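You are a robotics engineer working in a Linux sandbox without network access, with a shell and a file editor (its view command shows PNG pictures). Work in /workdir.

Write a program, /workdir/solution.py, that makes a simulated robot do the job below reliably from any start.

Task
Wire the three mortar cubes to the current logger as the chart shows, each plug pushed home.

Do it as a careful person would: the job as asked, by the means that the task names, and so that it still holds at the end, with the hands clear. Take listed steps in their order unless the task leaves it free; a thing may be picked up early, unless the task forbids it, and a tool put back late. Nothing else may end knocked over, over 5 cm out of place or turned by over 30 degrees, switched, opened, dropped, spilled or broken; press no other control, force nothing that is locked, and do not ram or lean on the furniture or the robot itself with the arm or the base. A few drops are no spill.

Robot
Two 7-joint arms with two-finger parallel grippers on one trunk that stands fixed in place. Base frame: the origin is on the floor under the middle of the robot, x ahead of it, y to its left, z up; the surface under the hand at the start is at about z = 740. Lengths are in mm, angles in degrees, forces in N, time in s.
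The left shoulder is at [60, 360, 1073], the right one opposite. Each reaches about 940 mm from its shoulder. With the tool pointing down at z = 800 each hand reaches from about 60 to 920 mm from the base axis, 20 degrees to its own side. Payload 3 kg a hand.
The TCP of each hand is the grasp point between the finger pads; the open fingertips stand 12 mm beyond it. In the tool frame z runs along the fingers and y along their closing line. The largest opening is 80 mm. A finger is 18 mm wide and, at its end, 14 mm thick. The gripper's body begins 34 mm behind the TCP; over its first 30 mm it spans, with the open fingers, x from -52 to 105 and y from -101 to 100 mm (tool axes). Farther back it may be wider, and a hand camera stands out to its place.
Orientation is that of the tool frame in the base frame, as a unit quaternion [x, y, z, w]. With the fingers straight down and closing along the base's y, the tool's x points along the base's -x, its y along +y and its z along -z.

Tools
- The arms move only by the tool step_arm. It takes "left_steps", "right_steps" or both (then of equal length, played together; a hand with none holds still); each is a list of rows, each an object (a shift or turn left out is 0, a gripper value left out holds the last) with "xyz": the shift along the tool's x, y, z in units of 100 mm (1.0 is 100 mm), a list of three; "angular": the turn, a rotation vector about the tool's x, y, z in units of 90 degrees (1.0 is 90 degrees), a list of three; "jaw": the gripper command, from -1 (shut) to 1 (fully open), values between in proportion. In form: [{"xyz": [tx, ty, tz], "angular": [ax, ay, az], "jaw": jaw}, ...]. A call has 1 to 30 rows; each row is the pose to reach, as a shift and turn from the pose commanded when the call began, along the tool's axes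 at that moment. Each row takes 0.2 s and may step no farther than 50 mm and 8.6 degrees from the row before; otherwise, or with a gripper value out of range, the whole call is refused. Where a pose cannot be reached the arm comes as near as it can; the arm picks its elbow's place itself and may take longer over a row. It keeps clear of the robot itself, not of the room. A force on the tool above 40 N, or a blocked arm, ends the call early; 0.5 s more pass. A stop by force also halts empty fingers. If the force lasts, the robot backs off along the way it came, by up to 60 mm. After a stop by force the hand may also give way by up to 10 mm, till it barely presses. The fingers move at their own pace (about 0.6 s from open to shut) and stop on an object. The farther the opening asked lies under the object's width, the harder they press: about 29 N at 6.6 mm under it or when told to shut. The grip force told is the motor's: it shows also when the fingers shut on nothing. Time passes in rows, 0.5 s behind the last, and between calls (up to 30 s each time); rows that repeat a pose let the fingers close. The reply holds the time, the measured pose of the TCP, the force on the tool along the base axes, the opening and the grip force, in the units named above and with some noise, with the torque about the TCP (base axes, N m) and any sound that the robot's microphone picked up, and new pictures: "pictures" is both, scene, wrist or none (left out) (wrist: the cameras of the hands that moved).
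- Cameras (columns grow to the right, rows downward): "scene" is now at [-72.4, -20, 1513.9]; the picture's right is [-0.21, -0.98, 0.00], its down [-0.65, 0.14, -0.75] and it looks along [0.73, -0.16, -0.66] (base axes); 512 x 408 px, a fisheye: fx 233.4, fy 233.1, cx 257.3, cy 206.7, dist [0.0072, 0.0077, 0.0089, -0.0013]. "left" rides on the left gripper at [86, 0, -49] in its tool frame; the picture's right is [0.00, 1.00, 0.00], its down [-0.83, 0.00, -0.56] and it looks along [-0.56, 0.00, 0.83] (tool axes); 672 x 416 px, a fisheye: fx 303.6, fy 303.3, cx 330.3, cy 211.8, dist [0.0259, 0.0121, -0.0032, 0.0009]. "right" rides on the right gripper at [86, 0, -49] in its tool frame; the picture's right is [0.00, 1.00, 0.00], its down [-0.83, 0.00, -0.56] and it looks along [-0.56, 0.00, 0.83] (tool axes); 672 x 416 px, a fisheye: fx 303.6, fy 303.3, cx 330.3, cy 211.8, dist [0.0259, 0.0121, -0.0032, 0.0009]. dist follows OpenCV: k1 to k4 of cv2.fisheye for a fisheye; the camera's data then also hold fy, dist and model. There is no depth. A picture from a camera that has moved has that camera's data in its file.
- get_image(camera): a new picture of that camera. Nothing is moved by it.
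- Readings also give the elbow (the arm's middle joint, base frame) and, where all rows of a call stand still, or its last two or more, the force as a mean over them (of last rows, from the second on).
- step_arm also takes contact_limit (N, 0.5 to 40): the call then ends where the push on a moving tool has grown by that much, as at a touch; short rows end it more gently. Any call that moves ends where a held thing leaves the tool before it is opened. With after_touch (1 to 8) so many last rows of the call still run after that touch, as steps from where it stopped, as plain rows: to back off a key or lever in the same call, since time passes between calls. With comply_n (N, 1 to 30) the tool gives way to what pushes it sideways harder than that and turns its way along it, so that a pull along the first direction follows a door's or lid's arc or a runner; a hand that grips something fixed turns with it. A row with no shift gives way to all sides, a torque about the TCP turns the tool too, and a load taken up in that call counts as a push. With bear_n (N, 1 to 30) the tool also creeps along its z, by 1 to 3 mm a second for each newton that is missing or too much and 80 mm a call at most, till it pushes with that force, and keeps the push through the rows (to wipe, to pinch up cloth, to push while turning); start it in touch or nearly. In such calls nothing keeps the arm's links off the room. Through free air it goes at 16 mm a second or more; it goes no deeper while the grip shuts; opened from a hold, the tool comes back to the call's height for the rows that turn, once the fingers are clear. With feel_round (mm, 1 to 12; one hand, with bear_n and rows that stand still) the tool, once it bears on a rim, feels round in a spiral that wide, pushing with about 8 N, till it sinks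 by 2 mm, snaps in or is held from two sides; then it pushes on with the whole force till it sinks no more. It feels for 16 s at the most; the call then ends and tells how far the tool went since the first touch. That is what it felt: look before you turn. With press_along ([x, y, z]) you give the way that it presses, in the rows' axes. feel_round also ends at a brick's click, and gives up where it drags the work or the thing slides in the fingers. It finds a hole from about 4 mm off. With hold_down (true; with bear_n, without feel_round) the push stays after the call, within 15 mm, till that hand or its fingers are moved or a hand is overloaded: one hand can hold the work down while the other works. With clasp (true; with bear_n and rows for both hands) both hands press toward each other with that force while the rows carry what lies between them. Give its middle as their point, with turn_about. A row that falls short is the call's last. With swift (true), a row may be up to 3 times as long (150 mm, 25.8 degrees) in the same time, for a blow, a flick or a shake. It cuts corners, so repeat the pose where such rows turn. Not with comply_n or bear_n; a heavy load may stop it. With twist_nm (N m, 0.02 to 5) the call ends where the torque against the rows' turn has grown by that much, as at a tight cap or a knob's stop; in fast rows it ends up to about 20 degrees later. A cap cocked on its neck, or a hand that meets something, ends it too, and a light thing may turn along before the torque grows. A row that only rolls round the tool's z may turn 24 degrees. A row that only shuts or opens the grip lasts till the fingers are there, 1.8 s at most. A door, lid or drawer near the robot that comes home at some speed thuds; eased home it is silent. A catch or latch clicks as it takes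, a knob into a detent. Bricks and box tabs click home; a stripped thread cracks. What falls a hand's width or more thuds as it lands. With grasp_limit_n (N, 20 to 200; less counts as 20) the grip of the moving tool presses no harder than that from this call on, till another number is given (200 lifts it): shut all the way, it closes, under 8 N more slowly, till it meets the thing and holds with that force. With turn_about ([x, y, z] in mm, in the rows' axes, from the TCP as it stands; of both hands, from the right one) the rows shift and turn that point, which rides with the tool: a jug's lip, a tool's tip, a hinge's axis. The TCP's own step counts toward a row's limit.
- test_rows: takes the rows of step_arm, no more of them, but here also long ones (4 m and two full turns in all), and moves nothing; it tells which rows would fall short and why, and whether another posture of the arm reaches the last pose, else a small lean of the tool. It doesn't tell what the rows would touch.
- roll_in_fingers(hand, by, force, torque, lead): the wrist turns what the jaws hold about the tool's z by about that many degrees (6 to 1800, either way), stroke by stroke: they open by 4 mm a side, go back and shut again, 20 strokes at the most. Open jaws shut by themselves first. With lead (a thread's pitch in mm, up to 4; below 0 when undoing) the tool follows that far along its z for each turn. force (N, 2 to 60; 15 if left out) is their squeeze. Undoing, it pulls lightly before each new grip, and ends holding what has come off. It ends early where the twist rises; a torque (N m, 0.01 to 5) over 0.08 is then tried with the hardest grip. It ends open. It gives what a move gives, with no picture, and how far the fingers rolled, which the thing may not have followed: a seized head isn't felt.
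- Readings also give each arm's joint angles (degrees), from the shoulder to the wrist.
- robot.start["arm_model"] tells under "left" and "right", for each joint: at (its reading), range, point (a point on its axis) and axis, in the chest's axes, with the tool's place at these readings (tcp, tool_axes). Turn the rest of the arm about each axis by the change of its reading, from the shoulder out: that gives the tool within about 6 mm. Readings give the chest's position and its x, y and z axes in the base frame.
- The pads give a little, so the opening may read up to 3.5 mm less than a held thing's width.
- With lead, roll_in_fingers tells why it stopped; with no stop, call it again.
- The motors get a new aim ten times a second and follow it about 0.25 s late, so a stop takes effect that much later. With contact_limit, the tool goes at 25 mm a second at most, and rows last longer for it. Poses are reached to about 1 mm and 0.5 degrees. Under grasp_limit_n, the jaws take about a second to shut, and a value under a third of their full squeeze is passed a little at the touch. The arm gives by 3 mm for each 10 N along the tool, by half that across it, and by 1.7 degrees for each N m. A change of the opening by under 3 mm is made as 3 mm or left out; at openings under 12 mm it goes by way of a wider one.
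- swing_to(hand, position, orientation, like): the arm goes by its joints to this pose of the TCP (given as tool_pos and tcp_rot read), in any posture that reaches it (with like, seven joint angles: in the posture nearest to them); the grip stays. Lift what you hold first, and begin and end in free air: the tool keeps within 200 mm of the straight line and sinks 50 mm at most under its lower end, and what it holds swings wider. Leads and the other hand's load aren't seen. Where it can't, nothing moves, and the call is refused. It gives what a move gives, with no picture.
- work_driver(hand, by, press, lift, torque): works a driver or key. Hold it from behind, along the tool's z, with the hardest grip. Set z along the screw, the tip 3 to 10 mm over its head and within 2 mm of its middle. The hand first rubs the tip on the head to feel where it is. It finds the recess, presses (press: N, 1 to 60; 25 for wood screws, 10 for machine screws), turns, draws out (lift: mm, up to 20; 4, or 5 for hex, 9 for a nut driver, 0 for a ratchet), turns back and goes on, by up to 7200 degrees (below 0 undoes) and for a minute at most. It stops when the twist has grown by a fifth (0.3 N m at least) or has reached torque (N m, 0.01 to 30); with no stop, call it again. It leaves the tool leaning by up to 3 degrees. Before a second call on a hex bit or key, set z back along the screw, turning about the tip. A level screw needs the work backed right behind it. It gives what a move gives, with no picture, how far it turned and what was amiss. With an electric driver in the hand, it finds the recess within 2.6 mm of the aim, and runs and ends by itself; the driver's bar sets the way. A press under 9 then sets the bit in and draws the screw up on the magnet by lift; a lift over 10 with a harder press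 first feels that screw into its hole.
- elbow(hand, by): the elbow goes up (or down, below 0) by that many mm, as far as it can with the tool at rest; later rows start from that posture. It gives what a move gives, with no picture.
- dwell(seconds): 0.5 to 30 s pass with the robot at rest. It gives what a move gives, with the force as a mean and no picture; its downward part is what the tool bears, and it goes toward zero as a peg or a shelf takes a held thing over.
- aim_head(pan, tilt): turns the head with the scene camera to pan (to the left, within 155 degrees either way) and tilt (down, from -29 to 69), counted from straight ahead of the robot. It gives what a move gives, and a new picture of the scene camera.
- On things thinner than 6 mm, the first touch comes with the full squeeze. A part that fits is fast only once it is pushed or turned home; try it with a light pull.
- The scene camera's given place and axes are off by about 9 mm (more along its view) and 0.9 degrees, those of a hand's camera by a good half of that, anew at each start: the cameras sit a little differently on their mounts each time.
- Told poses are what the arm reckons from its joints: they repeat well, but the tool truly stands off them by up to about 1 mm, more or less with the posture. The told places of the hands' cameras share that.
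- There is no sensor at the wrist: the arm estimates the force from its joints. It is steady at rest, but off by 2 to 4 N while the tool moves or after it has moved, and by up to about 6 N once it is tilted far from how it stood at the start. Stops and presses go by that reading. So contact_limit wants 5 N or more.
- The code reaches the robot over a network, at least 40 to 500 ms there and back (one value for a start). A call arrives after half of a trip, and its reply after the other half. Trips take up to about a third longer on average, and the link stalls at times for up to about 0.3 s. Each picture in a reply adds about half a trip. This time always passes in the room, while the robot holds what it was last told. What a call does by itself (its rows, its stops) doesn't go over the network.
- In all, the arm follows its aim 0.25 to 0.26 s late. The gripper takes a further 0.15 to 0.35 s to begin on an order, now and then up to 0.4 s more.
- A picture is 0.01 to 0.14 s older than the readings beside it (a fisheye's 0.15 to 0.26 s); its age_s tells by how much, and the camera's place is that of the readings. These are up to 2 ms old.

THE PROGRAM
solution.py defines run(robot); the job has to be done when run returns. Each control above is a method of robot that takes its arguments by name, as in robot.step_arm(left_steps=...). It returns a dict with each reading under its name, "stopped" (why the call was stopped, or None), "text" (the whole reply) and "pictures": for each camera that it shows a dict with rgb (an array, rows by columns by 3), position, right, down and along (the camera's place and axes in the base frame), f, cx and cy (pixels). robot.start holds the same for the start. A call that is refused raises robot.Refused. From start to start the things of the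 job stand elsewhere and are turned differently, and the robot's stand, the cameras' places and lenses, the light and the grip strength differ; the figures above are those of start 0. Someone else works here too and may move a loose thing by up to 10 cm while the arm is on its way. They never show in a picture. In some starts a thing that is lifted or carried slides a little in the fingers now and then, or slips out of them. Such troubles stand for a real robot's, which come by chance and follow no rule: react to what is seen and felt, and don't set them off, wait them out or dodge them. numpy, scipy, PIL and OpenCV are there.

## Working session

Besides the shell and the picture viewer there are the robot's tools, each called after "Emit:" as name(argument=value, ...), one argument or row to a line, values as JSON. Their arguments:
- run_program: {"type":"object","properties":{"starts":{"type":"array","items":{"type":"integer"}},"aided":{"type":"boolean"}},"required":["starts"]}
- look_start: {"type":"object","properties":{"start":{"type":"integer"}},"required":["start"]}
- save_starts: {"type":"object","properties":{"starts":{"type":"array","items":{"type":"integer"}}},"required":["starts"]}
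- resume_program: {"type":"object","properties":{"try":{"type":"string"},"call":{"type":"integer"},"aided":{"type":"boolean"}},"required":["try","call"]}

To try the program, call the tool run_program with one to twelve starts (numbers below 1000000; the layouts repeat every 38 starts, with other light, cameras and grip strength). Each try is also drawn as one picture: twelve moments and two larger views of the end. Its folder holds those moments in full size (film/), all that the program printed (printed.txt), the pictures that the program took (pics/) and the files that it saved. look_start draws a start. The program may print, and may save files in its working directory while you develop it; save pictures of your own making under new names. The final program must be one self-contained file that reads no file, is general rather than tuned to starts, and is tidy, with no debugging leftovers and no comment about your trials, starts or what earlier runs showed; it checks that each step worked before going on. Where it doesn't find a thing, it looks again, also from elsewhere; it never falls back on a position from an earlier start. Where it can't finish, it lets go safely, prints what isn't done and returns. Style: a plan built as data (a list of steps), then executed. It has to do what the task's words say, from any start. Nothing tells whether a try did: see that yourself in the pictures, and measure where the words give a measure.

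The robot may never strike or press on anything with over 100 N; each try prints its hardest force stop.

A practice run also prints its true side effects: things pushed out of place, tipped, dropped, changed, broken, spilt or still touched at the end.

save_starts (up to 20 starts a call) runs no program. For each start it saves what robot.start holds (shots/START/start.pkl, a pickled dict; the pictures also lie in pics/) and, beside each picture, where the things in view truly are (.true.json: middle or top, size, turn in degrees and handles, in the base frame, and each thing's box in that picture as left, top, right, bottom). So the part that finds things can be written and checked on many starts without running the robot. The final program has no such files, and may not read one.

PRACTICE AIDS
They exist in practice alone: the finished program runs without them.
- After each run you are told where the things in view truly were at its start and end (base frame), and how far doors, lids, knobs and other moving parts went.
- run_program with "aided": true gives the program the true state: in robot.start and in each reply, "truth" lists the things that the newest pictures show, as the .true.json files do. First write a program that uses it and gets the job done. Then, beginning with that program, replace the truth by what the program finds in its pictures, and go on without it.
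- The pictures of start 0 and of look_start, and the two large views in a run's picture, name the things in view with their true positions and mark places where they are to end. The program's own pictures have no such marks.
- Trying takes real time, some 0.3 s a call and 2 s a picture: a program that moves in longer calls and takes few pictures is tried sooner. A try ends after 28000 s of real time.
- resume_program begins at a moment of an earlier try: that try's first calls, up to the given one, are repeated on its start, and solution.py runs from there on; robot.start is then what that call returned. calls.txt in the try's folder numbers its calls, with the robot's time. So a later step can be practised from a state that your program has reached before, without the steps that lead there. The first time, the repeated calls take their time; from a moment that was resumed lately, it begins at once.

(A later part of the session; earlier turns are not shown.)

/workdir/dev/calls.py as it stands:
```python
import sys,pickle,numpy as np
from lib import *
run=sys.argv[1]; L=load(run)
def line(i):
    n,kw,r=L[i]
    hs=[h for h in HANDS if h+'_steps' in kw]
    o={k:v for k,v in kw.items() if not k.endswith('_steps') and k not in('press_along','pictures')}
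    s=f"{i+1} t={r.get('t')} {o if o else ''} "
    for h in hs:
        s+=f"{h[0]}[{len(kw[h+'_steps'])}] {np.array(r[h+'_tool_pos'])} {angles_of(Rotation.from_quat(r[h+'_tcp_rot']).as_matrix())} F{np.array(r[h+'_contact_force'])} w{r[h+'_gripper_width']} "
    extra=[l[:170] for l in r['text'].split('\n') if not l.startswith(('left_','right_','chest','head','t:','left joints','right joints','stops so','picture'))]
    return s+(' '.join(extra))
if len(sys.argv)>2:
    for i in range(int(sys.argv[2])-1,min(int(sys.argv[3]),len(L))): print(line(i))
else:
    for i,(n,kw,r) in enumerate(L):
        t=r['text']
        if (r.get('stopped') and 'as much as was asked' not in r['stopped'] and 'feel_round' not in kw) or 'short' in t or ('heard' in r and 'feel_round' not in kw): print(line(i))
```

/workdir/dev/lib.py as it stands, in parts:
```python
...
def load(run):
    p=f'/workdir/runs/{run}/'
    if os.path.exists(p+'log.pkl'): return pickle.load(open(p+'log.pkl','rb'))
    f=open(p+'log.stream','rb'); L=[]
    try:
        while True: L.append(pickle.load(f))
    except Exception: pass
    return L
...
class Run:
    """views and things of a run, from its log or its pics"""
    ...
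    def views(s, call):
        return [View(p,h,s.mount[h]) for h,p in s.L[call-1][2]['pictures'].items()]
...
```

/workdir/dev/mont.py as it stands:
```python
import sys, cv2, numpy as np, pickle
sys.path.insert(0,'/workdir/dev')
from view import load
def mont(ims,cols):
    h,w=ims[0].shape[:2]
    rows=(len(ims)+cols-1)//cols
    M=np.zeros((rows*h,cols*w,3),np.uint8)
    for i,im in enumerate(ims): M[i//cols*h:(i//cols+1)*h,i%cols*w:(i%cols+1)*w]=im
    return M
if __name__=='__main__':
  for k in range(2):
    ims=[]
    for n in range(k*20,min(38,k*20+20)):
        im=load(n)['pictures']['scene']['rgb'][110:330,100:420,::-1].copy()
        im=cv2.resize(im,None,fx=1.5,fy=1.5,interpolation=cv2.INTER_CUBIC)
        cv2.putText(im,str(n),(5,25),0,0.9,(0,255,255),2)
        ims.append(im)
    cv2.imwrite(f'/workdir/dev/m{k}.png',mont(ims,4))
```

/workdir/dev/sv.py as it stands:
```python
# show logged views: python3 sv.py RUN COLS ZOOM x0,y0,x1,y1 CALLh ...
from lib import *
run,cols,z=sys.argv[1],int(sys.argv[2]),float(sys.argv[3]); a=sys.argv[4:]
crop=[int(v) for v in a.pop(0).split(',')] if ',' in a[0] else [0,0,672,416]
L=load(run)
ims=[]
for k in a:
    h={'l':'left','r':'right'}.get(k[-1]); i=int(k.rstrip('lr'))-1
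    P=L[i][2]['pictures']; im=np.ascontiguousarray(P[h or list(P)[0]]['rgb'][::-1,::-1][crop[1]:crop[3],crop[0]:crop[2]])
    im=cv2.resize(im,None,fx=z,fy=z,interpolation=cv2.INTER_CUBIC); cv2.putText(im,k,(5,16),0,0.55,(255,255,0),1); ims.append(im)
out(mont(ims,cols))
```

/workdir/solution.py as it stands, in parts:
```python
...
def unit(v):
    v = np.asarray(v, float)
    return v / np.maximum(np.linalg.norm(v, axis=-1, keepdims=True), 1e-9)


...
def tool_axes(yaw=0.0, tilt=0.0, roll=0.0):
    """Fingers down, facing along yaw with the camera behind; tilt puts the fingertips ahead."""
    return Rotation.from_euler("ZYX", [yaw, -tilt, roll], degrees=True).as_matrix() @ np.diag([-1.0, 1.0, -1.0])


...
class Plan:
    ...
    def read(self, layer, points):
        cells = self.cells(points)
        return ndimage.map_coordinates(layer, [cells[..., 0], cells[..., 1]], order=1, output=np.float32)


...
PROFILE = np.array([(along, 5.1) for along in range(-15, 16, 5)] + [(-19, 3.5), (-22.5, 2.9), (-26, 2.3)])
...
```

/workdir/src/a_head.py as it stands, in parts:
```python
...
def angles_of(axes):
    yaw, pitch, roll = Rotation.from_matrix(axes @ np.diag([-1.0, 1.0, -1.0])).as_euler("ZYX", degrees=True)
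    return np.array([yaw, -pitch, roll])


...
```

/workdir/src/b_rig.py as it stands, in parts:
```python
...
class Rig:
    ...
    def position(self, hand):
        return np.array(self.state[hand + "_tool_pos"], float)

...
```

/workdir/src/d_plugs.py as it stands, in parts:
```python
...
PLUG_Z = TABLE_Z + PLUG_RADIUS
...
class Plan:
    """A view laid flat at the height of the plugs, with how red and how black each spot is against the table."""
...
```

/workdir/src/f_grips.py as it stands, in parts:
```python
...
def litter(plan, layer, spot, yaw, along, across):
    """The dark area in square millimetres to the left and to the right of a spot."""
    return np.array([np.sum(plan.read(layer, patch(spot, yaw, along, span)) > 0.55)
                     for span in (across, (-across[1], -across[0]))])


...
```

View /workdir/dev/m0.png

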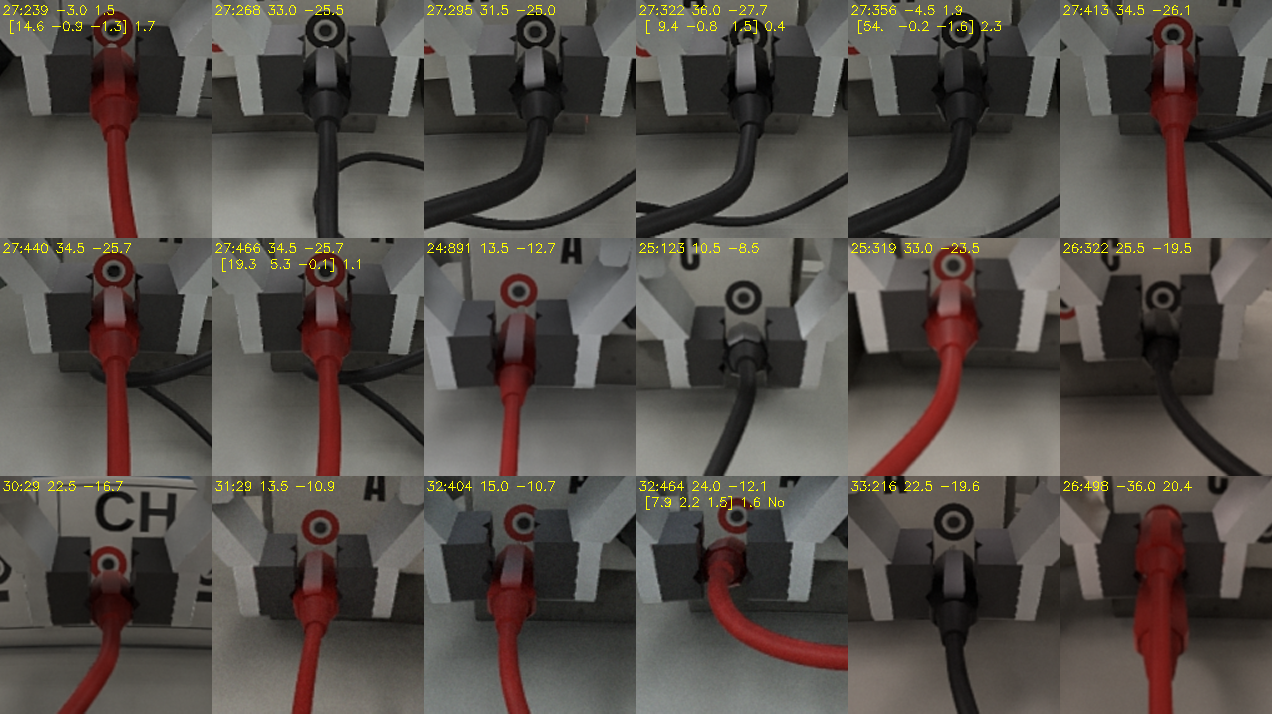

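```bash
cd /workdir/dev && cat lib.py && ls ../runs/*/held_*.pkl | wc -l && cat > heldtest.py <<'EOF'
from lib import *
import glob,re,pickle
import solution as S
from scipy import ndimage
def variant(sheets, eye, colour, tip, tilt, k=13):
    sheets = np.array(sheets)
    red, green = sheets[..., 0], sheets[..., 1]
    if colour == "red":
        own = np.clip(((red - green) / (red + green + 0.07) - 0.2) * 8, -1, 1)
    else:
        own = np.clip((0.5 - sheets.max(3)) * 10, -1, 1)
    own = ndimage.grey_closing(own, (1, 1, k)).min(0)
    own = np.where(np.ptp(sheets, axis=0).max(-1) < 0.1, np.maximum(own, -0.2), own)
    SHEET=S.SHEET; unit=S.unit; tool_axes=S.tool_axes
    rays = unit(SHEET - eye)
    past_fingers = eye[2] + rays[..., 2] * (S.FINGER_WIDTH / 2 - eye[0]) / rays[..., 0] > S.FINGER_LENGTH + 1
    clear = (np.abs(SHEET[..., 1]) < 3.2) | past_fingers | (colour == "red")
    axis = tool_axes(0, tilt)[0]
    pivot = tip - axis * tip[0] / axis[0]
    aside, fits = unit(np.cross(pivot - eye, (0, 1, 0))), []
    import itertools
    for pitch, shift in itertools.product(np.arange(-36, 37, 1.5), np.arange(-6, 6.1, 0.5)):
        axis = tool_axes(0, tilt + pitch)[0]
        moved = pivot + shift * aside + np.linalg.norm(tip - pivot) * axis
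        balls = moved + (S.PROFILE[:, :1] - S.BODY_LENGTH / 2 - S.PIN_LENGTH) * axis - eye
        inside = (S.PROFILE[:, 1] - np.sqrt(np.sum(balls ** 2, 1) - (rays[clear] @ balls.T) ** 2)).max(1)
        fit = own[clear] @ np.clip(2 * inside + 0.5, 0, 1) - 2.0 * abs(shift) - 0.7 * abs(pitch)
        fits.append((fit, pitch, (tool_axes(0, tilt) @ (moved - tip))[2]))
    return max(fits)[1:], own
if __name__=='__main__':
  rows=[]
  for f in sorted(glob.glob('../runs/02[34]*/held_*.pkl')):
    run=f.split('/')[2]; c=int(re.search(r'held_(\d+)',f)[1])
    d=pickle.load(open(f,'rb'))
    txt=open(f'../runs/{run}/notes.txt').read()
    m=re.search(r' held (\S+) (\S+) call %d\n(.*)\n(.*)\n'%c,txt)
    (p,r),own=variant(*d); p0,r0=float(m[1]),float(m[2])
    al=lambda p,r: abs(p)>12 or abs(r)>6.5
    rows.append((p0,r0,p,r))
    if al(p0,r0) or al(p,r): print(run,c,d[2],p0,r0,'->',p,round(r,1),'ALARM' if al(p,r) else '', m[3][:40], m[4][:30])
  rows=np.array(rows); print(len(rows), np.percentile(rows[:,2:],[5,25,50,75,95],axis=0), np.percentile(rows[:,:2],[5,25,50,75,95],axis=0))
EOF
python3 heldtest.py
```

```text
import glob, pickle, sys, time, os
for f in sorted(glob.glob('/workdir/src/*.py')):
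    exec(compile(open(f).read(), f, 'exec'))
np.set_printoptions(precision=1, suppress=True, linewidth=170)
sys.path.insert(0,'/workdir/dev')
from mont import mont
def logviews(run):
    L = pickle.load(open(f'/workdir/runs/{run}/log.pkl','rb'))
    return [View(p, h) for n,kw,r in L for h,p in r.get('pictures',{}).items() if h!='scene']
def out(im, name='m0'): cv2.imwrite(f'/workdir/dev/{name}.png', np.clip(im,0,255).astype(np.uint8)[...,::-1] if im.ndim==3 else np.clip(im,0,255).astype(np.uint8))
def load(run):
    p=f'/workdir/runs/{run}/'
    if os.path.exists(p+'log.pkl'): return pickle.load(open(p+'log.pkl','rb'))
    f=open(p+'log.stream','rb'); L=[]
    try:
        while True: L.append(pickle.load(f))
    except Exception: pass
    return L
def note(*a): pass
import json
class Run:
    """views and things of a run, from its log or its pics"""
    def __init__(s, run):
        s.run=run; s.L=load(run); s.mount,s.audit=pickle.load(open(f'/workdir/runs/{run}/audit.pkl','rb'))
    def things(s, call):
        a=[x for x in s.audit if x['call']<=call][-1]; T=[]
        for d in a['things']:
            t=Thing.__new__(Thing); vars(t).update(d); T.append(t)
        return T
    def views(s, call):
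        return [View(p,h,s.mount[h]) for h,p in s.L[call-1][2]['pictures'].items()]
    def plans(s, call):
        T=s.things(call); x=T[0].middle[0]
        return [Plan(v,(x-390,v.position[1]-330),(x+40,v.position[1]+330),[h for t in T for h in t.hulls()]) for v in s.views(call)]
465
023_start39 200 black -4.5 1.3 -> -36.0 25.6 ALARM  feel 4 [12.8 -1.1  1.1] 0.7 None [7.4,    wiggle [-0.1  0.1 -0.4] [ 0.
023_start41 185 black -9.0 4.5 -> -12.0 6.6 ALARM  feel 4 [ 6.3 -0.7 -0.7] 0.2 None [5.4,    wiggle [-1.3  0.4 -4.2] [ 0.
023_start43 139 black -4.5 1.9 -> -16.5 10.0 ALARM  feel 4 [17.9 -0.4 -0.2] 0.8 snap [7.2,   shove width 1.8 went [ 1.7  2
023_start43 282 red 36.0 -25.1 -> 9.0 -7.2 ALARM SETBACK a plug has turned in the fingers  lay down [585.3  -7.9 745.5] 
023_start44 447 black -10.5 10.3 -> -12.0 11.7 ALARM SETBACK a plug has turned in the fingers  lay down [ 555.9 -107.2  745.
023_start44 569 red 31.5 -20.7 -> 6.0 -2.5  SETBACK a plug has turned in the fingers  lay down [555.9 274.6 745.5] 
023_start44 656 red 30.0 -18.3 -> 9.0 -2.7  SETBACK a plug has turned in the fingers  lay down [555.9 -67.4 745.5] 
023_start44 686 red -6.0 9.9 -> -7.5 11.1 ALARM SETBACK a plug has turned in the fingers  lay down [ 555.9 -107.5  745.
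023_start44 813 black -6.0 5.2 -> -31.5 15.3 ALARM  feel 4 [-3.2 -0.9  0.3] 1.2 None [12.3,  lay down [555.9 213.5 745.5] 
023_start46 101 red 34.5 -25.8 -> 0.0 -0.9  SETBACK a plug has turned in the fingers  lay down [554.2 359.8 745.5] 
023_start47 704 red 16.5 -10.3 -> 1.5 1.7  SETBACK a plug has turned in the fingers  lay down [544.2 146.5 745.5] 
023_start48 300 black 16.5 -15.1 -> -4.5 1.8  SETBACK a plug has turned in the fingers  lay down [553.4 208.9 745.5] 
023_start48 401 red 19.5 -16.7 -> 0.0 -0.9  SETBACK a plug has turned in the fingers  lay down [553.4 226.7 745.5] 
023_start48 452 red 15.0 -6.6 -> 15.0 -6.6 ALARM SETBACK a plug has turned in the fingers  lay down [553.4 226.7 745.5] 
023_start48 503 red 30.0 -16.6 -> 31.5 -17.5 ALARM  feel 4 [8.7 2.5 5. ] 0.6 None [6.6, 5.6   wiggle [-1.2 -2.3 -2.3] [-0.
023_start48 644 red 33.0 -19.1 -> 33.0 -19.1 ALARM  feel 4 [ 9.7  3.1 -2.9] 0.6 None [8.8,    wiggle [-0.8 -0.3 -2.6] [0.3
023_start56 54 black -3.0 -0.4 -> -15.0 9.6 ALARM  feel 4 [20.1 -1.8  0.1] 0.4 None [5.2,    wiggle [-0.1  0.  -0.4] [2.5
023_start58 409 red 28.5 -17.3 -> 30.0 -18.2 ALARM SETBACK a plug has turned in the fingers  lay down [585.2 -55.3 745.5] 
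023_start58 551 black -13.5 7.3 -> -15.0 8.2 ALARM SETBACK a plug has turned in the fingers  lay down [565.2 -93.  745.5] 
023_start58 960 red 21.0 -11.7 -> 22.5 -12.5 ALARM SETBACK a plug has turned in the fingers  lay down [545.2 103.2 745.5] 
023_start59 340 red -10.5 8.5 -> -15.0 9.9 ALARM SETBACK a plug has turned in the fingers  lay down [ 475.3 -351.3  745.
023_start59 455 black 19.5 -17.1 -> -3.0 0.6  SETBACK a plug has turned in the fingers  lay down [495.3 310.9 745.5] 
023_start59 480 black 12.0 -9.9 -> 3.0 -1.9  SETBACK a plug has turned in the fingers  lay down [555.3 270.9 745.5] 
023_start59 504 black 12.0 -7.7 -> 4.5 -1.1   feel 4 [4.9 0.4 1.4] 0.4 None [5.2, 0.9   wiggle [-0.3 -0.5 -1.9] [ 0.
023_start59 590 black 22.5 -20.5 -> 0.0 -1.8   feel 4 [16.9 -2.  -0.5] 0.0 None [4.2,    wiggle [-0.1  0.  -0.1] [ 4.
024_start24 891 red 13.5 -12.7 -> -1.5 1.1  SETBACK a plug has turned in the fingers  lay down [525.6 289.6 745.5] 
024_start25 123 black 10.5 -8.5 -> 10.5 -8.1 ALARM SETBACK a plug has turned in the fingers  lay down [ 685.9 -220.7  745.
024_start25 319 red 33.0 -23.5 -> 1.5 -0.5  SETBACK a plug has turned in the fingers  lay down [705.9 233.1 745.5] 
024_start26 174 red -7.5 10.1 -> -6.0 9.2 ALARM SETBACK a plug has turned in the fingers  lay down [604.7 214.9 745.5] 
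024_start26 322 black 25.5 -19.5 -> 4.5 -4.7  SETBACK a plug has turned in the fingers  lay down [ 604.7 -304.9  745.
024_start26 440 black 4.5 -5.0 -> -9.0 7.1 ALARM  feel 4 [11.4  0.8 -4.1] 1.4 None [12.8,   wiggle [-0.1  0.2 -0.9] [ 0.
024_start26 498 red -36.0 20.4 -> -36.0 20.4 ALARM SETBACK a plug has turned in the fingers  lay down [ 604.7 -229.1  745.
024_start26 525 red -36.0 17.2 -> -36.0 17.6 ALARM SETBACK a plug has turned in the fingers  lay down [ 584.7 -269.1  745.
024_start26 552 red -36.0 16.7 -> -36.0 17.2 ALARM  feel 4 [ 5.4  6.1 -1.2] 0.3 None [5.2,    wiggle [-1.2  0.6 -1.3] [ 0.
024_start26 740 black 6.0 -6.7 -> 6.0 -6.2  SETBACK a plug has turned in the fingers  lay down [ 604.7 -164.6  745.
024_start27 268 black 33.0 -25.5 -> -9.0 3.8  SETBACK a plug has turned in the fingers  lay down [656.  161.5 745.5] 
024_start27 295 black 31.5 -25.0 -> -3.0 1.5  SETBACK a plug has turned in the fingers  lay down [616.  361.5 745.5] 
024_start27 322 black 36.0 -27.7 -> -12.0 7.6 ALARM  feel 4 [ 9.4 -0.8  1.5] 0.4 None [6.1,    wiggle [-1.5 -0.3 -4.6] [-0.
024_start27 413 red 34.5 -26.1 -> -4.5 2.4  SETBACK a plug has turned in the fingers  lay down [656.  361.3 745.5] 
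024_start27 440 red 34.5 -25.7 -> -1.5 0.0  SETBACK a plug has turned in the fingers  lay down [636.  301.3 745.5] 
024_start27 45 black -4.5 1.0 -> -12.0 7.2 ALARM  feel 4 [14.2 -1.5 -0. ] 1.1 None [12.2,   wiggle [-0.2 -0.2 -0.7] [ 0.
024_start27 466 red 34.5 -25.7 -> -3.0 1.5   feel 4 [19.3  5.3 -0.1] 1.1 None [5.0,    wiggle [ 0.  -0.1 -0.3] [-0.
024_start27 593 black 0.0 -1.9 -> -19.5 14.3 ALARM  feel 4 [15.6 -1.3 -2.2] 0.5 None [7.7,    wiggle [-0.1  0.3 -0.5] [1.2
024_start27 88 black -6.0 1.1 -> -34.5 21.5 ALARM  feel 4 [17.  -2.5 -0.2] 0.9 None [14.3,   wiggle [-0.1  0.1 -0.4] [ 0.
024_start30 29 red 22.5 -16.7 -> 1.5 -1.5  SETBACK a plug has turned in the fingers  lay down [583.2 -84.8 745.5] 
024_start31 212 black -7.5 2.4 -> -36.0 24.9 ALARM  feel 4 [13.1 -0.9  0.2] 0.8 None [7.0,    wiggle [-0.3 -0.1 -1.5] [ 0.
024_start31 29 red 13.5 -10.9 -> 4.5 -2.4  SETBACK a plug has turned in the fingers  lay down [407.6 318.5 745.5] 
024_start31 494 black -6.0 2.0 -> -36.0 25.4 ALARM  feel 4 [13.5 -1.2 -0.1] 0.9 None [12.1,   wiggle [-0.1  0.2 -0.8] [ 0.
024_start32 270 black -6.0 2.6 -> -28.5 21.8 ALARM  feel 4 [19.3 -0.7 -0.8] 0.8 snap [5.3,   slid -1.2 home True clean Tru
024_start32 404 red 15.0 -10.7 -> 6.0 -1.8  SETBACK a plug has turned in the fingers  lay down [553.7 363.9 745.5] 
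024_start32 464 red 24.0 -12.1 -> 24.0 -12.1 ALARM  feel 4 [7.9 2.2 1.5] 1.6 None [6.2, 2.8   wiggle [-1.6  0.2 -4.8] [0.5
024_start33 216 black 22.5 -19.6 -> -3.0 0.1  SETBACK a plug has turned in the fingers  lay down [606.  301.6 745.5] 
335 [[-12.   -2.5]
 [ -4.5  -0.5]
 [ -1.5   0.6]
 [  0.    2. ]
 [  6.    7.8]] [[ -6.5 -16.8]
 [ -3.   -1.3]
 [ -1.5   0. ]
 [  1.5   1.1]
 [ 22.5   3.5]]
```

```bash
cd /workdir/dev && python3 - <<'EOF'
s=open('heldtest.py').read()
s=s.replace("def variant(sheets, eye, colour, tip, tilt, k=13):","import os\nMODE=os.environ.get('MODE','a')\ndef variant(sheets, eye, colour, tip, tilt, k=13):")
s=s.replace("    own = ndimage.grey_closing(own, (1, 1, k)).min(0)\n","""    if MODE=='a': own=ndimage.grey_closing(own.min(0),(1,k))
    if MODE=='b': own=np.maximum(own,np.minimum(ndimage.grey_closing(own,(1,1,k)),0.0)).min(0)
    if MODE=='c': own=own.min(0); own=np.maximum(own,np.minimum(ndimage.grey_closing(own,(1,k)),0.0))
    if MODE=='d': own=np.maximum(own,np.minimum(ndimage.grey_closing(own,(1,1,k)),0.2)).min(0)
""")
s=s.replace("'ALARM' if al(p,r) else '', m[3][:40], m[4][:30])","'ALARM' if al(p,r) else '', m[3][:30])").replace("if al(p0,r0) or al(p,r): print","if al(p,r): print")
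open('heldtest.py','w').write(s)
EOF
for m in a b c d; do (MODE=$m python3 heldtest.py > /tmp/h$m.txt &) ; done; sleep 100; for m in a b c d; do echo == $m; cat /tmp/h$m.txt; done
```

```text
== a
== b
== c
== d
```

```bash
sleep 90; nproc; for m in a b c d; do echo == $m; cat /tmp/h$m.txt; done
```

```text
2
== a
023_start41 185 black -9.0 4.5 -> -12.0 6.6 ALARM  feel 4 [ 6.3 -0.7 -0.7] 0.2 N
023_start43 282 red 36.0 -25.1 -> 36.0 -24.6 ALARM SETBACK a plug has turned in t
023_start44 447 black -10.5 10.3 -> -12.0 11.7 ALARM SETBACK a plug has turned in t
023_start44 656 red 30.0 -18.3 -> 33.0 -19.5 ALARM SETBACK a plug has turned in t
023_start44 686 red -6.0 9.9 -> -7.5 11.1 ALARM SETBACK a plug has turned in t
023_start44 813 black -6.0 5.2 -> -9.0 7.2 ALARM  feel 4 [-3.2 -0.9  0.3] 1.2 N
023_start48 452 red 15.0 -6.6 -> 15.0 -6.6 ALARM SETBACK a plug has turned in t
023_start48 503 red 30.0 -16.6 -> 30.0 -16.6 ALARM  feel 4 [8.7 2.5 5. ] 0.6 None
023_start48 644 red 33.0 -19.1 -> 33.0 -19.1 ALARM  feel 4 [ 9.7  3.1 -2.9] 0.6 N
023_start56 54 black -3.0 -0.4 -> -15.0 9.6 ALARM  feel 4 [20.1 -1.8  0.1] 0.4 N
023_start58 409 red 28.5 -17.3 -> 30.0 -18.2 ALARM SETBACK a plug has turned in t
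023_start58 551 black -13.5 7.3 -> -15.0 8.2 ALARM SETBACK a plug has turned in t
023_start58 960 red 21.0 -11.7 -> 22.5 -12.5 ALARM SETBACK a plug has turned in t
023_start59 340 red -10.5 8.5 -> -15.0 9.9 ALARM SETBACK a plug has turned in t
024_start25 123 black 10.5 -8.5 -> 10.5 -8.1 ALARM SETBACK a plug has turned in t
024_start26 174 red -7.5 10.1 -> -6.0 9.2 ALARM SETBACK a plug has turned in t
024_start26 440 black 4.5 -5.0 -> -9.0 6.7 ALARM  feel 4 [11.4  0.8 -4.1] 1.4 N
024_start26 498 red -36.0 20.4 -> -36.0 20.4 ALARM SETBACK a plug has turned in t
024_start26 525 red -36.0 17.2 -> -36.0 17.6 ALARM SETBACK a plug has turned in t
024_start26 552 red -36.0 16.7 -> -36.0 17.2 ALARM  feel 4 [ 5.4  6.1 -1.2] 0.3 N
024_start31 212 black -7.5 2.4 -> -36.0 24.9 ALARM  feel 4 [13.1 -0.9  0.2] 0.8 N
024_start31 494 black -6.0 2.0 -> -36.0 25.4 ALARM  feel 4 [13.5 -1.2 -0.1] 0.9 N
024_start32 464 red 24.0 -12.1 -> 24.0 -12.1 ALARM  feel 4 [7.9 2.2 1.5] 1.6 None
335 [[-9.  -2.9]
 [-4.5 -0.5]
 [-1.5  0.5]
 [ 0.   1.9]
 [ 6.   5.3]] [[ -6.5 -16.8]
 [ -3.   -1.3]
 [ -1.5   0. ]
 [  1.5   1.1]
 [ 22.5   3.5]]
== b
023_start39 200 black -4.5 1.3 -> -36.0 25.6 ALARM  feel 4 [12.8 -1.1  1.1] 0.7 N
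023_start41 185 black -9.0 4.5 -> -12.0 6.6 ALARM  feel 4 [ 6.3 -0.7 -0.7] 0.2 N
023_start43 139 black -4.5 1.9 -> -15.0 9.1 ALARM  feel 4 [17.9 -0.4 -0.2] 0.8 s
023_start43 282 red 36.0 -25.1 -> 9.0 -7.2 ALARM SETBACK a plug has turned in t
023_start44 447 black -10.5 10.3 -> -12.0 11.2 ALARM SETBACK a plug has turned in t
023_start44 686 red -6.0 9.9 -> -7.5 11.1 ALARM SETBACK a plug has turned in t
023_start48 452 red 15.0 -6.6 -> 15.0 -6.6 ALARM SETBACK a plug has turned in t
023_start48 503 red 30.0 -16.6 -> 30.0 -16.6 ALARM  feel 4 [8.7 2.5 5. ] 0.6 None
023_start48 644 red 33.0 -19.1 -> 33.0 -19.1 ALARM  feel 4 [ 9.7  3.1 -2.9] 0.6 N
023_start56 54 black -3.0 -0.4 -> -15.0 9.6 ALARM  feel 4 [20.1 -1.8  0.1] 0.4 N
023_start58 409 red 28.5 -17.3 -> 28.5 -17.3 ALARM SETBACK a plug has turned in t
023_start58 551 black -13.5 7.3 -> -13.5 7.3 ALARM SETBACK a plug has turned in t
023_start58 960 red 21.0 -11.7 -> 22.5 -12.5 ALARM SETBACK a plug has turned in t
023_start59 340 red -10.5 8.5 -> -15.0 9.9 ALARM SETBACK a plug has turned in t
024_start25 123 black 10.5 -8.5 -> 10.5 -8.5 ALARM SETBACK a plug has turned in t
024_start26 174 red -7.5 10.1 -> -7.5 10.1 ALARM SETBACK a plug has turned in t
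024_start26 440 black 4.5 -5.0 -> -9.0 6.7 ALARM  feel 4 [11.4  0.8 -4.1] 1.4 N
024_start26 498 red -36.0 20.4 -> -36.0 20.4 ALARM SETBACK a plug has turned in t
024_start26 525 red -36.0 17.2 -> -36.0 17.2 ALARM SETBACK a plug has turned in t
024_start26 552 red -36.0 16.7 -> -36.0 16.7 ALARM  feel 4 [ 5.4  6.1 -1.2] 0.3 N
024_start27 45 black -4.5 1.0 -> -12.0 7.2 ALARM  feel 4 [14.2 -1.5 -0. ] 1.1 N
024_start27 593 black 0.0 -1.9 -> -12.0 8.2 ALARM  feel 4 [15.6 -1.3 -2.2] 0.5 N
024_start30 29 red 22.5 -16.7 -> 22.5 -16.7 ALARM SETBACK a plug has turned in t
024_start31 212 black -7.5 2.4 -> -36.0 24.9 ALARM  feel 4 [13.1 -0.9  0.2] 0.8 N
024_start31 494 black -6.0 2.0 -> -36.0 25.4 ALARM  feel 4 [13.5 -1.2 -0.1] 0.9 N
024_start32 464 red 24.0 -12.1 -> 24.0 -12.1 ALARM  feel 4 [7.9 2.2 1.5] 1.6 None
335 [[-9.  -2.9]
 [-4.5 -0.5]
 [-1.5  0.5]
 [ 0.8  1.6]
 [ 6.   6.5]] [[ -6.5 -16.8]
 [ -3.   -1.3]
 [ -1.5   0. ]
 [  1.5   1.1]
 [ 22.5   3.5]]
== c
023_start41 185 black -9.0 4.5 -> -12.0 6.6 ALARM  feel 4 [ 6.3 -0.7 -0.7] 0.2 N
023_start43 282 red 36.0 -25.1 -> 36.0 -24.6 ALARM SETBACK a plug has turned in t
023_start44 447 black -10.5 10.3 -> -12.0 11.2 ALARM SETBACK a plug has turned in t
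023_start44 686 red -6.0 9.9 -> -7.5 11.1 ALARM SETBACK a plug has turned in t
023_start48 452 red 15.0 -6.6 -> 15.0 -6.6 ALARM SETBACK a plug has turned in t
023_start48 503 red 30.0 -16.6 -> 30.0 -16.6 ALARM  feel 4 [8.7 2.5 5. ] 0.6 None
023_start48 644 red 33.0 -19.1 -> 33.0 -19.1 ALARM  feel 4 [ 9.7  3.1 -2.9] 0.6 N
023_start58 409 red 28.5 -17.3 -> 28.5 -17.3 ALARM SETBACK a plug has turned in t
023_start58 551 black -13.5 7.3 -> -13.5 7.3 ALARM SETBACK a plug has turned in t
023_start58 960 red 21.0 -11.7 -> 22.5 -12.5 ALARM SETBACK a plug has turned in t
023_start59 340 red -10.5 8.5 -> -15.0 9.9 ALARM SETBACK a plug has turned in t
024_start25 123 black 10.5 -8.5 -> 10.5 -8.5 ALARM SETBACK a plug has turned in t
024_start26 174 red -7.5 10.1 -> -7.5 10.1 ALARM SETBACK a plug has turned in t
024_start26 440 black 4.5 -5.0 -> -9.0 6.7 ALARM  feel 4 [11.4  0.8 -4.1] 1.4 N
024_start26 498 red -36.0 20.4 -> -36.0 20.4 ALARM SETBACK a plug has turned in t
024_start26 525 red -36.0 17.2 -> -36.0 17.2 ALARM SETBACK a plug has turned in t
024_start26 552 red -36.0 16.7 -> -36.0 16.7 ALARM  feel 4 [ 5.4  6.1 -1.2] 0.3 N
024_start30 29 red 22.5 -16.7 -> 22.5 -16.7 ALARM SETBACK a plug has turned in t
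024_start31 212 black -7.5 2.4 -> -36.0 24.9 ALARM  feel 4 [13.1 -0.9  0.2] 0.8 N
024_start32 464 red 24.0 -12.1 -> 24.0 -12.1 ALARM  feel 4 [7.9 2.2 1.5] 1.6 None
335 [[-8.  -3. ]
 [-4.5 -0.5]
 [-1.5  0.5]
 [ 0.8  1.5]
 [ 6.   4.4]] [[ -6.5 -16.8]
 [ -3.   -1.3]
 [ -1.5   0. ]
 [  1.5   1.1]
 [ 22.5   3.5]]
== d
023_start39 200 black -4.5 1.3 -> -36.0 25.6 ALARM  feel 4 [12.8 -1.1  1.1] 0.7 N
023_start41 185 black -9.0 4.5 -> -12.0 6.6 ALARM  feel 4 [ 6.3 -0.7 -0.7] 0.2 N
023_start43 139 black -4.5 1.9 -> -16.5 10.0 ALARM  feel 4 [17.9 -0.4 -0.2] 0.8 s
023_start43 282 red 36.0 -25.1 -> 9.0 -7.2 ALARM SETBACK a plug has turned in t
023_start44 447 black -10.5 10.3 -> -12.0 11.2 ALARM SETBACK a plug has turned in t
023_start44 686 red -6.0 9.9 -> -7.5 11.1 ALARM SETBACK a plug has turned in t
023_start44 813 black -6.0 5.2 -> -9.0 7.2 ALARM  feel 4 [-3.2 -0.9  0.3] 1.2 N
023_start48 452 red 15.0 -6.6 -> 15.0 -6.6 ALARM SETBACK a plug has turned in t
023_start48 503 red 30.0 -16.6 -> 31.5 -17.5 ALARM  feel 4 [8.7 2.5 5. ] 0.6 None
023_start48 644 red 33.0 -19.1 -> 33.0 -19.1 ALARM  feel 4 [ 9.7  3.1 -2.9] 0.6 N
023_start56 54 black -3.0 -0.4 -> -15.0 9.6 ALARM  feel 4 [20.1 -1.8  0.1] 0.4 N
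023_start58 409 red 28.5 -17.3 -> 28.5 -17.3 ALARM SETBACK a plug has turned in t
023_start58 551 black -13.5 7.3 -> -15.0 8.2 ALARM SETBACK a plug has turned in t
023_start58 960 red 21.0 -11.7 -> 22.5 -12.5 ALARM SETBACK a plug has turned in t
023_start59 340 red -10.5 8.5 -> -15.0 9.9 ALARM SETBACK a plug has turned in t
024_start25 123 black 10.5 -8.5 -> 10.5 -8.1 ALARM SETBACK a plug has turned in t
024_start26 174 red -7.5 10.1 -> -7.5 10.1 ALARM SETBACK a plug has turned in t
024_start26 440 black 4.5 -5.0 -> -9.0 6.7 ALARM  feel 4 [11.4  0.8 -4.1] 1.4 N
024_start26 498 red -36.0 20.4 -> -36.0 20.4 ALARM SETBACK a plug has turned in t
024_start26 525 red -36.0 17.2 -> -36.0 17.6 ALARM SETBACK a plug has turned in t
024_start26 552 red -36.0 16.7 -> -36.0 16.7 ALARM  feel 4 [ 5.4  6.1 -1.2] 0.3 N
024_start27 322 black 36.0 -27.7 -> -10.5 6.9 ALARM  feel 4 [ 9.4 -0.8  1.5] 0.4 N
024_start27 45 black -4.5 1.0 -> -12.0 7.2 ALARM  feel 4 [14.2 -1.5 -0. ] 1.1 N
024_start27 593 black 0.0 -1.9 -> -16.5 12.0 ALARM  feel 4 [15.6 -1.3 -2.2] 0.5 N
024_start30 29 red 22.5 -16.7 -> 22.5 -16.7 ALARM SETBACK a plug has turned in t
024_start31 212 black -7.5 2.4 -> -36.0 24.9 ALARM  feel 4 [13.1 -0.9  0.2] 0.8 N
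024_start31 494 black -6.0 2.0 -> -36.0 25.4 ALARM  feel 4 [13.5 -1.2 -0.1] 0.9 N
024_start32 464 red 24.0 -12.1 -> 24.0 -12.1 ALARM  feel 4 [7.9 2.2 1.5] 1.6 None
335 [[-9.  -2.9]
 [-4.5 -0.5]
 [-1.5  0.5]
 [ 0.   1.7]
 [ 6.   6.7]] [[ -6.5 -16.8]
 [ -3.   -1.3]
 [ -1.5   0. ]
 [  1.5   1.1]
 [ 22.5   3.5]]
```

```bash
cd /workdir/dev && python3 sum.py 024_start26 | cut -c1-170 && python3 calls.py 024_start26 478 499 | cut -c1-200
```

```text
== 024_start26
38s c16 r3>A0 (444,94,-36) plug/l 0.0 h2/-1 F66! S10 r
136s c45 r2>L2 (413,54,-46) plug/r 0.0 h-3/1 F17! S11 r
219s c73 r5>L4 (586,34,-94) cable/l 0.12 lay
277s c93 r5>L4 (525,-18,-90) plug/l 0.0 h9/-3 F7 S40! r
370s c126 r4>B0 (632,19,-120) rake/l 0.04
405s c140 r4>B0 (562,10,-138) move/l 0.61 lay
461s c160 r4>B0 (537,-46,-172) plug/l 0.0 h-8/10 <a plug has turned in the fingers> lay
542s c186 r4>B0 (611,212,-8) cable/l 0.0 lay
597s c206 r4>B0 (603,97,34) plug/l 0.04 h-2/-0 F22! S0
682s c235 b9>L1 (570,-72,78) rake/l 0.04
720s c252 b9>L1 (542,-74,94) plug/r 0.0 h-3/1 F18! S1
794s c278 b8>C1 (612,-75,109) rake/r 0.58
828s c292 b8>C1 (597,-66,106) rake/l 0.45
868s c309 b8>C1 (576,-58,110) plug/r 0.48 h26/-20 <a plug has turned in the fingers> lay
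948s c335 b8>C1 (680,-230,-115) rake/r 1.46
984s c349 b8>C1 (646,-173,-55) rake/r 0.04.
1020s c364 b8>C1 (571,-163,-80) rake/l 0.04
1060s c381 b8>C1 (544,-166,-92) cable/l 0.18 lay... <a cable was caught>
1125s c406 b8>C1 (548,-166,-80) cable/r 1.42 lay
1190s c426 b7>A1 (561,64,-124) plug/l 0.04 h4/-5 F11 r S3 L! r
1291s c462 b6>L3 (517,36,-87) plug/l 0.06 h-3/1 F19!
1365s c485 r1>C0 (513,-136,74) plug/r 0.35 h-36/20 <a plug has turned in the fingers> lay
1437s c510 r1>C0 (612,-231,-8) plug/r 0.0 h-36/17 <a plug has turned in the fingers> lay
1519s c537 r1>C0 (592,-272,-4) plug/r 0.06 h-36/17 F5 r <a plug has come out of its socket>
1612s c567 r1>C0 (647,-225,-16) plug/r 0.5 h-9/3 F13 S2 L!
1686s c596 r0>L0 (673,-240,-11) <a plug was not where it had been seen>
1710s c605 r0>L0 (673,-240,-11) UNSEEN seek cable/r 2.22 lay.
1804s c630 r0>L0 (291,69,104) UNSEEN seek cable/r 0.43 lay... <a cable was caught>
1867s c654 r0>L0 (670,-246,33) <a plug was not where it had been seen>
1895s c663 r0>L0 (670,-246,33) UNSEEN seek cable/r 0.49 lay
1955s c683 r0>L0 (580,-205,78) rake/r 0.04
1986s c697 r0>L0 (542,-199,102) plug/r 0.0 h0/-0 F15 S8!
2074s c727 b10>L5 (433,-97,38) plug/r 0.0 h6/-7 <a plug has turned in the fingers> lay
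2150s c752 b10>L5 (607,-166,2) plug/r 0.0 h-2/0 F15 S5!
2222s c780 b11>B1 (396,-54,72) plug/r 0.0 h-2/-1 F17!
2293s c802 b8>C1 (519,93,-46) cable/l 0.8 lay... <a cable was caught>
2368s c828 b8>C1 (517,95,-46) <a plug was not where it had been seen>
2391s c837 b8>C1 (517,95,-46) UNSEEN seek cable/l 2.28 lay
2469s c860 b8>C1 (285,-248,-106) UNSEEN seek cable/r 0.12 lay
2538s c885 b8>C1 (485,72,50) UNSEEN seek cable/l 0.06 lay.
2602s c908 b8>C1 (686,-60,-10) <a plug was not where it had been seen>
2616s c914 b8>C1 (686,-60,-10) <a plug was not where it had been seen>
2630s c920 b8>C1 (674,-163,-8) <a plug was not where it had been seen>
2643s c926 b8>C1 (674,-163,-8) <a plug was not where it had been seen>
2657s c932 b8>C1 (675,-126,-8) <a plug was not where it had been seen>
2673s c939 b8>C1 (671,-135,-9) <a plug lies where it cannot be taken>
2691s c946 b8>C1 (669,-136,-9) plug/r 0.06 <a plug was not where it had been seen>
2719s c956 b8>C1 (669,-135,-10) <a plug lies where it cannot be taken>
2737s c963 b8>C1 (669,-136,-10) plug/r 0.06 <a plug was not where it had been seen>
2763s c973 b8>C1 (669,-135,-10) rake/l 1.22.
2811s c992 b8>C1 (670,-135,-10) plug/r 0.06 <a plug was not where it had been seen> r r r r
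478 t=1353.1 {'bear_n': 12.0, 'feel_round': 4.0} l[10] [684.9 -68.3 793. ] [0.1 8.3 1.1] F[-1.9  0.2  0. ] w9.9 the left tool went since the first touch: [6.9, 3.1, 0.9] heard: snap stopped in row 10 
479 t=1355.1  l[4] [684.9 -68.3 792.9] [0.1 8.3 1.1] F[-0.4  0.4  0. ] w22.0 
480 t=1356.6  l[3] [684.8 -68.4 837.6] [0.1 8.3 1.1] F[-1.   0.4 -1.2] w22.0 
481 t=1357.8  l[2] [685.1 -68.5 904.9] [0.1 8.3 1.1] F[-0.4  0.4 -1.8] w22.0 
482 t=1359.0  l[2] [684.9 -67.6 960.3] [0.1 8.3 1.1] F[-0.2  0.7 -0.4] w22.0 
483 t=1360.9 {'hand': 'left', 'position': [588.4693600427328, 110.88281062889779, 1000.0], 'orientation': [0.0, 0.9876883405951378, 0.0, -0.15643446504023087], 'like': [25.243082317844145, 0.0, 0.0, 1
484 t=1363.6 {'hand': 'right', 'position': [588.4693600427328, -209.1171893711022, 1000.0], 'orientation': [0.0, 0.9876883405951378, 0.0, -0.15643446504023087], 'like': [15.93738886432549, 0.0, 0.0, 1
485 t=1365.4  l[2] [588.6 111.1 999.8] [ -0.2 -17.9  -0.3] F[-1.2 -0.3 -0.8] w79.7 r[2] [ 588.3 -209.2 1000.2] [  0.1 -17.8  -0.1] F[-1.3  1.2 -1.2] w80.0 
486 t=1368.8 {'hand': 'left', 'position': [390.0, 400.0, 1060.0], 'orientation': [0.0, 1.0, 0.0, 0.0], 'like': [-6.91330179397695, 0.0, 0.0, 120.0, 0.0, 60.0, -6.913301793976957]} 
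487 t=1370.4  r[4] [ 584.7 -136.   904.7] [  0.  -14.3   0.1] F[-0.5  0.2 -1.4] w80.0 
488 t=1373.9  r[11] [ 512.4 -143.4  905. ] [72.9 10.2  0. ] F[ 0.8 -0.2 -1.4] w21.7 
489 t=1378.6 {'contact_limit': 12.0} r[7] [ 512.3 -143.3  812.9] [72.8 10.1 -0. ] F[ 0.1 -0.3 -0.4] w21.7 
490 t=1381.4 {'contact_limit': 9.0} r[3] [ 511.9 -143.1  765.6] [72.8 10.1 -0. ] F[ 0.1 -0.8 -0.2] w21.7 
491 t=1384.1 {'contact_limit': 5.0} r[9] [ 511.5 -143.1  754. ] [72.8 10.1 -0. ] F[0.7 0.2 0. ] w21.7 stopped in row 9 (right hand): the force on the tool changed by as much as was asked; the commande
492 t=1385.1  r[1] [ 512.3 -143.8  757.5] [72.8 10.1 -0. ] F[0.2 0.  0.1] w21.7 
493 t=1388.5  r[12] [ 512.6 -143.4  757.5] [72.8 10.1 -0. ] F[ 0.  -0.4  0. ] w10.5 
494 t=1394.4 {'contact_limit': 5.0} r[8] [ 512.4 -143.3  885. ] [72.8 10.1 -0. ] F[-0.1 -0.7 -1.2] w10.5 
495 t=1399.7 {'contact_limit': 5.0} r[12] [ 610.7 -193.6  904.9] [-16.4   9.8  -0.1] F[ 0.9  0.1 -0.7] w10.5 
496 t=1400.9 {'contact_limit': 12.0} r[2] [ 610.8 -193.6  905. ] [-16.3   9.8  -0.1] F[ 0.9 -0.1 -0.7] w10.5 
497 t=1404.4 {'contact_limit': 12.0} r[5] [ 639.7 -232.1  880.4] [-16.7  10.1  -0.1] F[ 0.8  1.4 -0.4] w10.5 
498 t=1408.3 {'contact_limit': 12.0} r[5] [ 639.8 -232.6  811.8] [-16.7  10.1  -0.1] F[ 1.7  0.9 -0.3] w10.5 
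499 t=1412.9 {'contact_limit': 5.0} r[5] [ 639.3 -232.7  884.9] [-16.7  10.1  -0.1] F[ 1.2  0.3 -1.9] w10.5 
```

```bash
cd /workdir/dev && python3 sv.py 024_start26 3 0.8 487 489 496 498 514 521 2>&1 | tail -3
```

```text
(no output)
```

View /workdir/dev/m0.png

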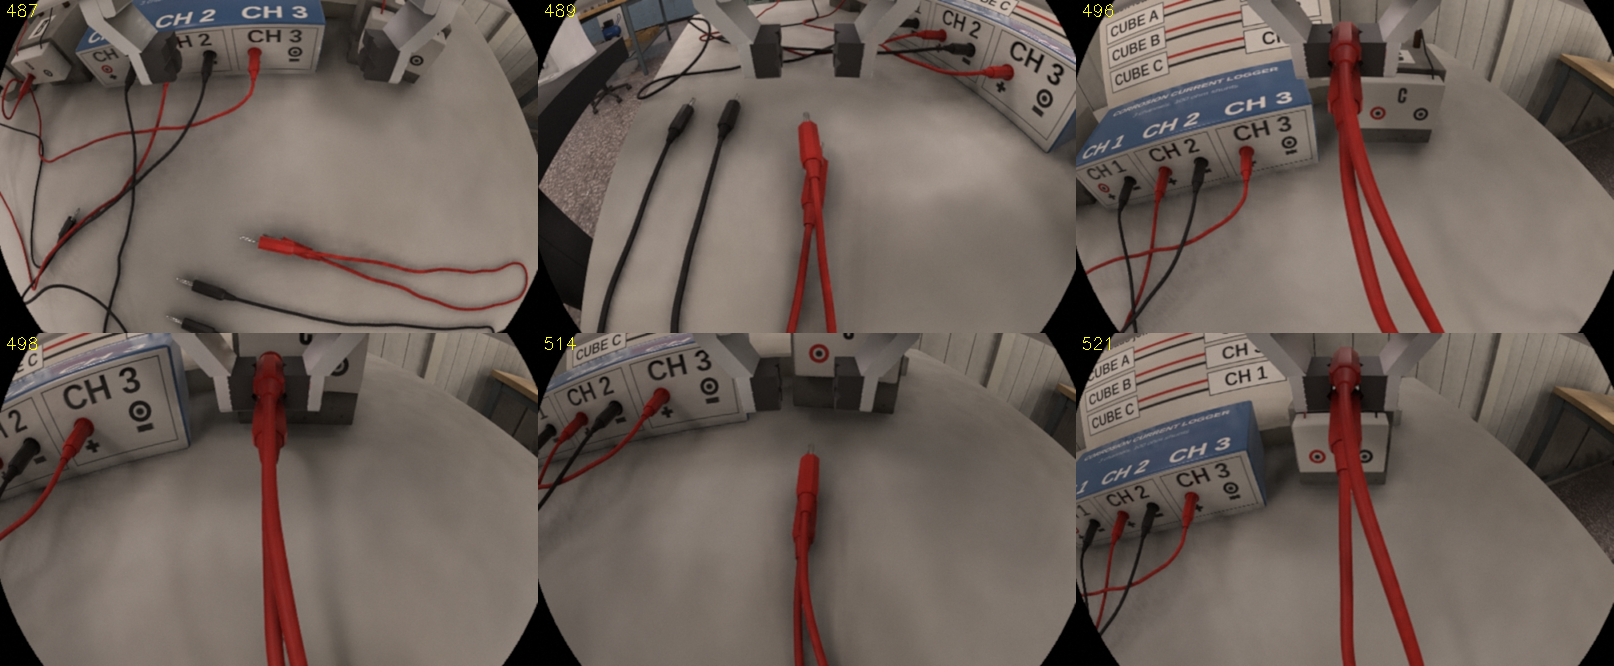

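```bash
cd /workdir && ls runs/024_start23 | head -20; cat runs/024_start23/printed.txt | head; cd dev; cat > pinchtest.py <<'EOF'
from lib import *
import re
for run in sys.argv[1:]:
    R=Run(run); txt=open(f'/workdir/runs/{run}/notes.txt').read()
    for m in re.finditer(r'plug (\w+) (\d+) .* call (\d+)\n((?: .*\n)*)',txt):
        d=re.search(r'draw out (\d+) touch \S+ width (\S+)',m[4])
        if not d: continue
        c=int(m[3]); hand=re.search(r'choice cable (\w+)',m[4])[1]
        pics=[]
        for k in range(c,c+25):
            n,kw,r=R.L[k]
            if r.get('pictures'): pics.append(k+1)
            if kw.get('contact_limit')==5.0 and r[hand+'_tool_pos'][2]<765: break
        spot=np.array([*r[hand+'_tool_pos'][:2],PLUG_Z]); yaw=angles_of(Rotation.from_quat(r[hand+'_tcp_rot']).as_matrix())[0]
        v=R.views(pics[-1])[0]; plan=Plan(v,spot[:2]-80,spot[:2]+80,cell=0.7)
        print(run,c,m[1],'len',d[1],'width',d[2],'area',litter(plan,plan.dark,spot,yaw,(-11,11),(0.5,5.5)).sum(),'z',round(v.position[2]))
EOF
python3 pinchtest.py $(cd ../runs; ls -d 024_*) 023_start44 023_start58 023_start48 023_start59
```

```text
audit.pkl
calls.txt
film
film.png
held_235.pkl
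held_294.pkl
held_31.pkl
held_335.pkl
held_469.pkl
held_519.pkl
held_550.pkl
held_593.pkl
held_60.pkl
held_685.pkl
held_754.pkl
held_789.pkl
held_823.pkl
log.stream
notes.txt
pics
ERROR RuntimeError('time cap')
024_start22 143 black len 238 width 2.6 area 71 z 1126
024_start22 398 red len 70 width 2.4 area 84 z 975
024_start23 102 red len 110 width 6.2 area 156 z 972
024_start23 118 red len 102 width 6.2 area 168 z 972
024_start23 134 red len 102 width 6.2 area 164 z 972
024_start23 164 red len 118 width 4.9 area 184 z 971
024_start23 181 red len 110 width 4.8 area 180 z 971
024_start23 367 red len 78 width 2.0 area 219 z 976
024_start23 486 black len 30 width 1.3 area 97 z 972
024_start23 559 black len 190 width 2.2 area 81 z 977
024_start23 631 black len 110 width 2.5 area 112 z 1137
024_start23 701 red len 54 width 2.0 area 92 z 977
024_start24 340 black len 102 width 2.4 area 89 z 971
024_start24 586 black len 166 width 5.2 area 221 z 961
024_start24 611 black len 270 width 2.5 area 69 z 1120
024_start24 741 black len 54 width 2.9 area 130 z 1120
024_start24 790 black len 38 width 2.9 area 118 z 972
024_start25 88 black len 102 width 2.6 area 76 z 979
024_start26 73 red len 46 width 1.9 area 80 z 986
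024_start26 186 red len 30 width 1.9 area 104 z 985
024_start26 381 black len 54 width 2.8 area 123 z 971
024_start26 406 black len 214 width 1.9 area 77 z 970
024_start26 605 red len 318 width 1.6 area 84 z 1130
024_start26 630 red len 86 width 0.9 area 71 z 1131
024_start26 663 red len 94 width 2.2 area 65 z 1131
024_start26 802 black len 134 width 2.5 area 78 z 969
024_start26 837 black len 326 width 1.9 area 51 z 1145
024_start26 860 black len 46 width 2.2 area 72 z 1146
024_start26 885 black len 38 width 1.9 area 69 z 1130
024_start27 119 red len 206 width 2.6 area 83 z 965
024_start27 515 black len 86 width 2.6 area 78 z 967
024_start27 557 black len 62 width 2.1 area 86 z 966
024_start28 31 black len 294 width 2.3 area 85 z 969
024_start28 236 red len 190 width 2.5 area 90 z 969
024_start28 488 black len 38 width 2.3 area 85 z 969
024_start29 367 black len 198 width 2.4 area 72 z 979
024_start29 435 black len 54 width 2.0 area 79 z 981
024_start30 233 black len 30 width 1.6 area 103 z 973
024_start30 410 black len 30 width 2.2 area 113 z 980
024_start30 462 red len 302 width 2.0 area 92 z 972
024_start32 241 black len 78 width 4.7 area 207 z 985
024_start33 422 red len 38 width 2.1 area 90 z 970
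023_start44 254 black len 30 width 0.0 area 0 z 1075
023_start44 274 black len 30 width 2.5 area 73 z 1071
023_start44 296 black len 318 width 0.0 area 81 z 1071
023_start44 314 black len 342 width 1.8 area 89 z 1071
023_start44 351 black len 158 width 2.3 area 71 z 1075
023_start44 371 black len 54 width 0.0 area 80 z 975
023_start44 386 black len 38 width 2.3 area 74 z 1072
023_start44 413 black len 278 width 1.6 area 136 z 974
023_start44 487 black len 62 width 2.2 area 89 z 972
023_start44 533 red len 70 width 4.0 area 160 z 975
023_start44 618 red len 70 width 2.1 area 87 z 973
023_start58 350 red len 30 width 0.7 area 106 z 967
023_start58 489 black len 30 width 1.8 area 102 z 967
023_start58 770 red len 246 width 2.6 area 130 z 1067
023_start58 794 red len 294 width 2.6 area 210 z 1068
023_start58 818 red len 318 width 3.1 area 174 z 1067
023_start58 844 red len 310 width 2.9 area 132 z 1067
023_start58 868 red len 246 width 2.9 area 150 z 1067
023_start58 892 red len 254 width 3.7 area 160 z 1067
023_start58 918 red len 278 width 2.4 area 134 z 1067
023_start58 974 red len 30 width 1.3 area 94 z 968
023_start58 1065 red len 262 width 2.0 area 77 z 1067
023_start48 85 black len 46 width 2.4 area 90 z 983
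023_start59 112 black len 150 width 2.5 area 102 z 971
023_start59 284 red len 118 width 2.5 area 83 z 972
023_start59 401 red len 30 width 1.8 area 108 z 972
```

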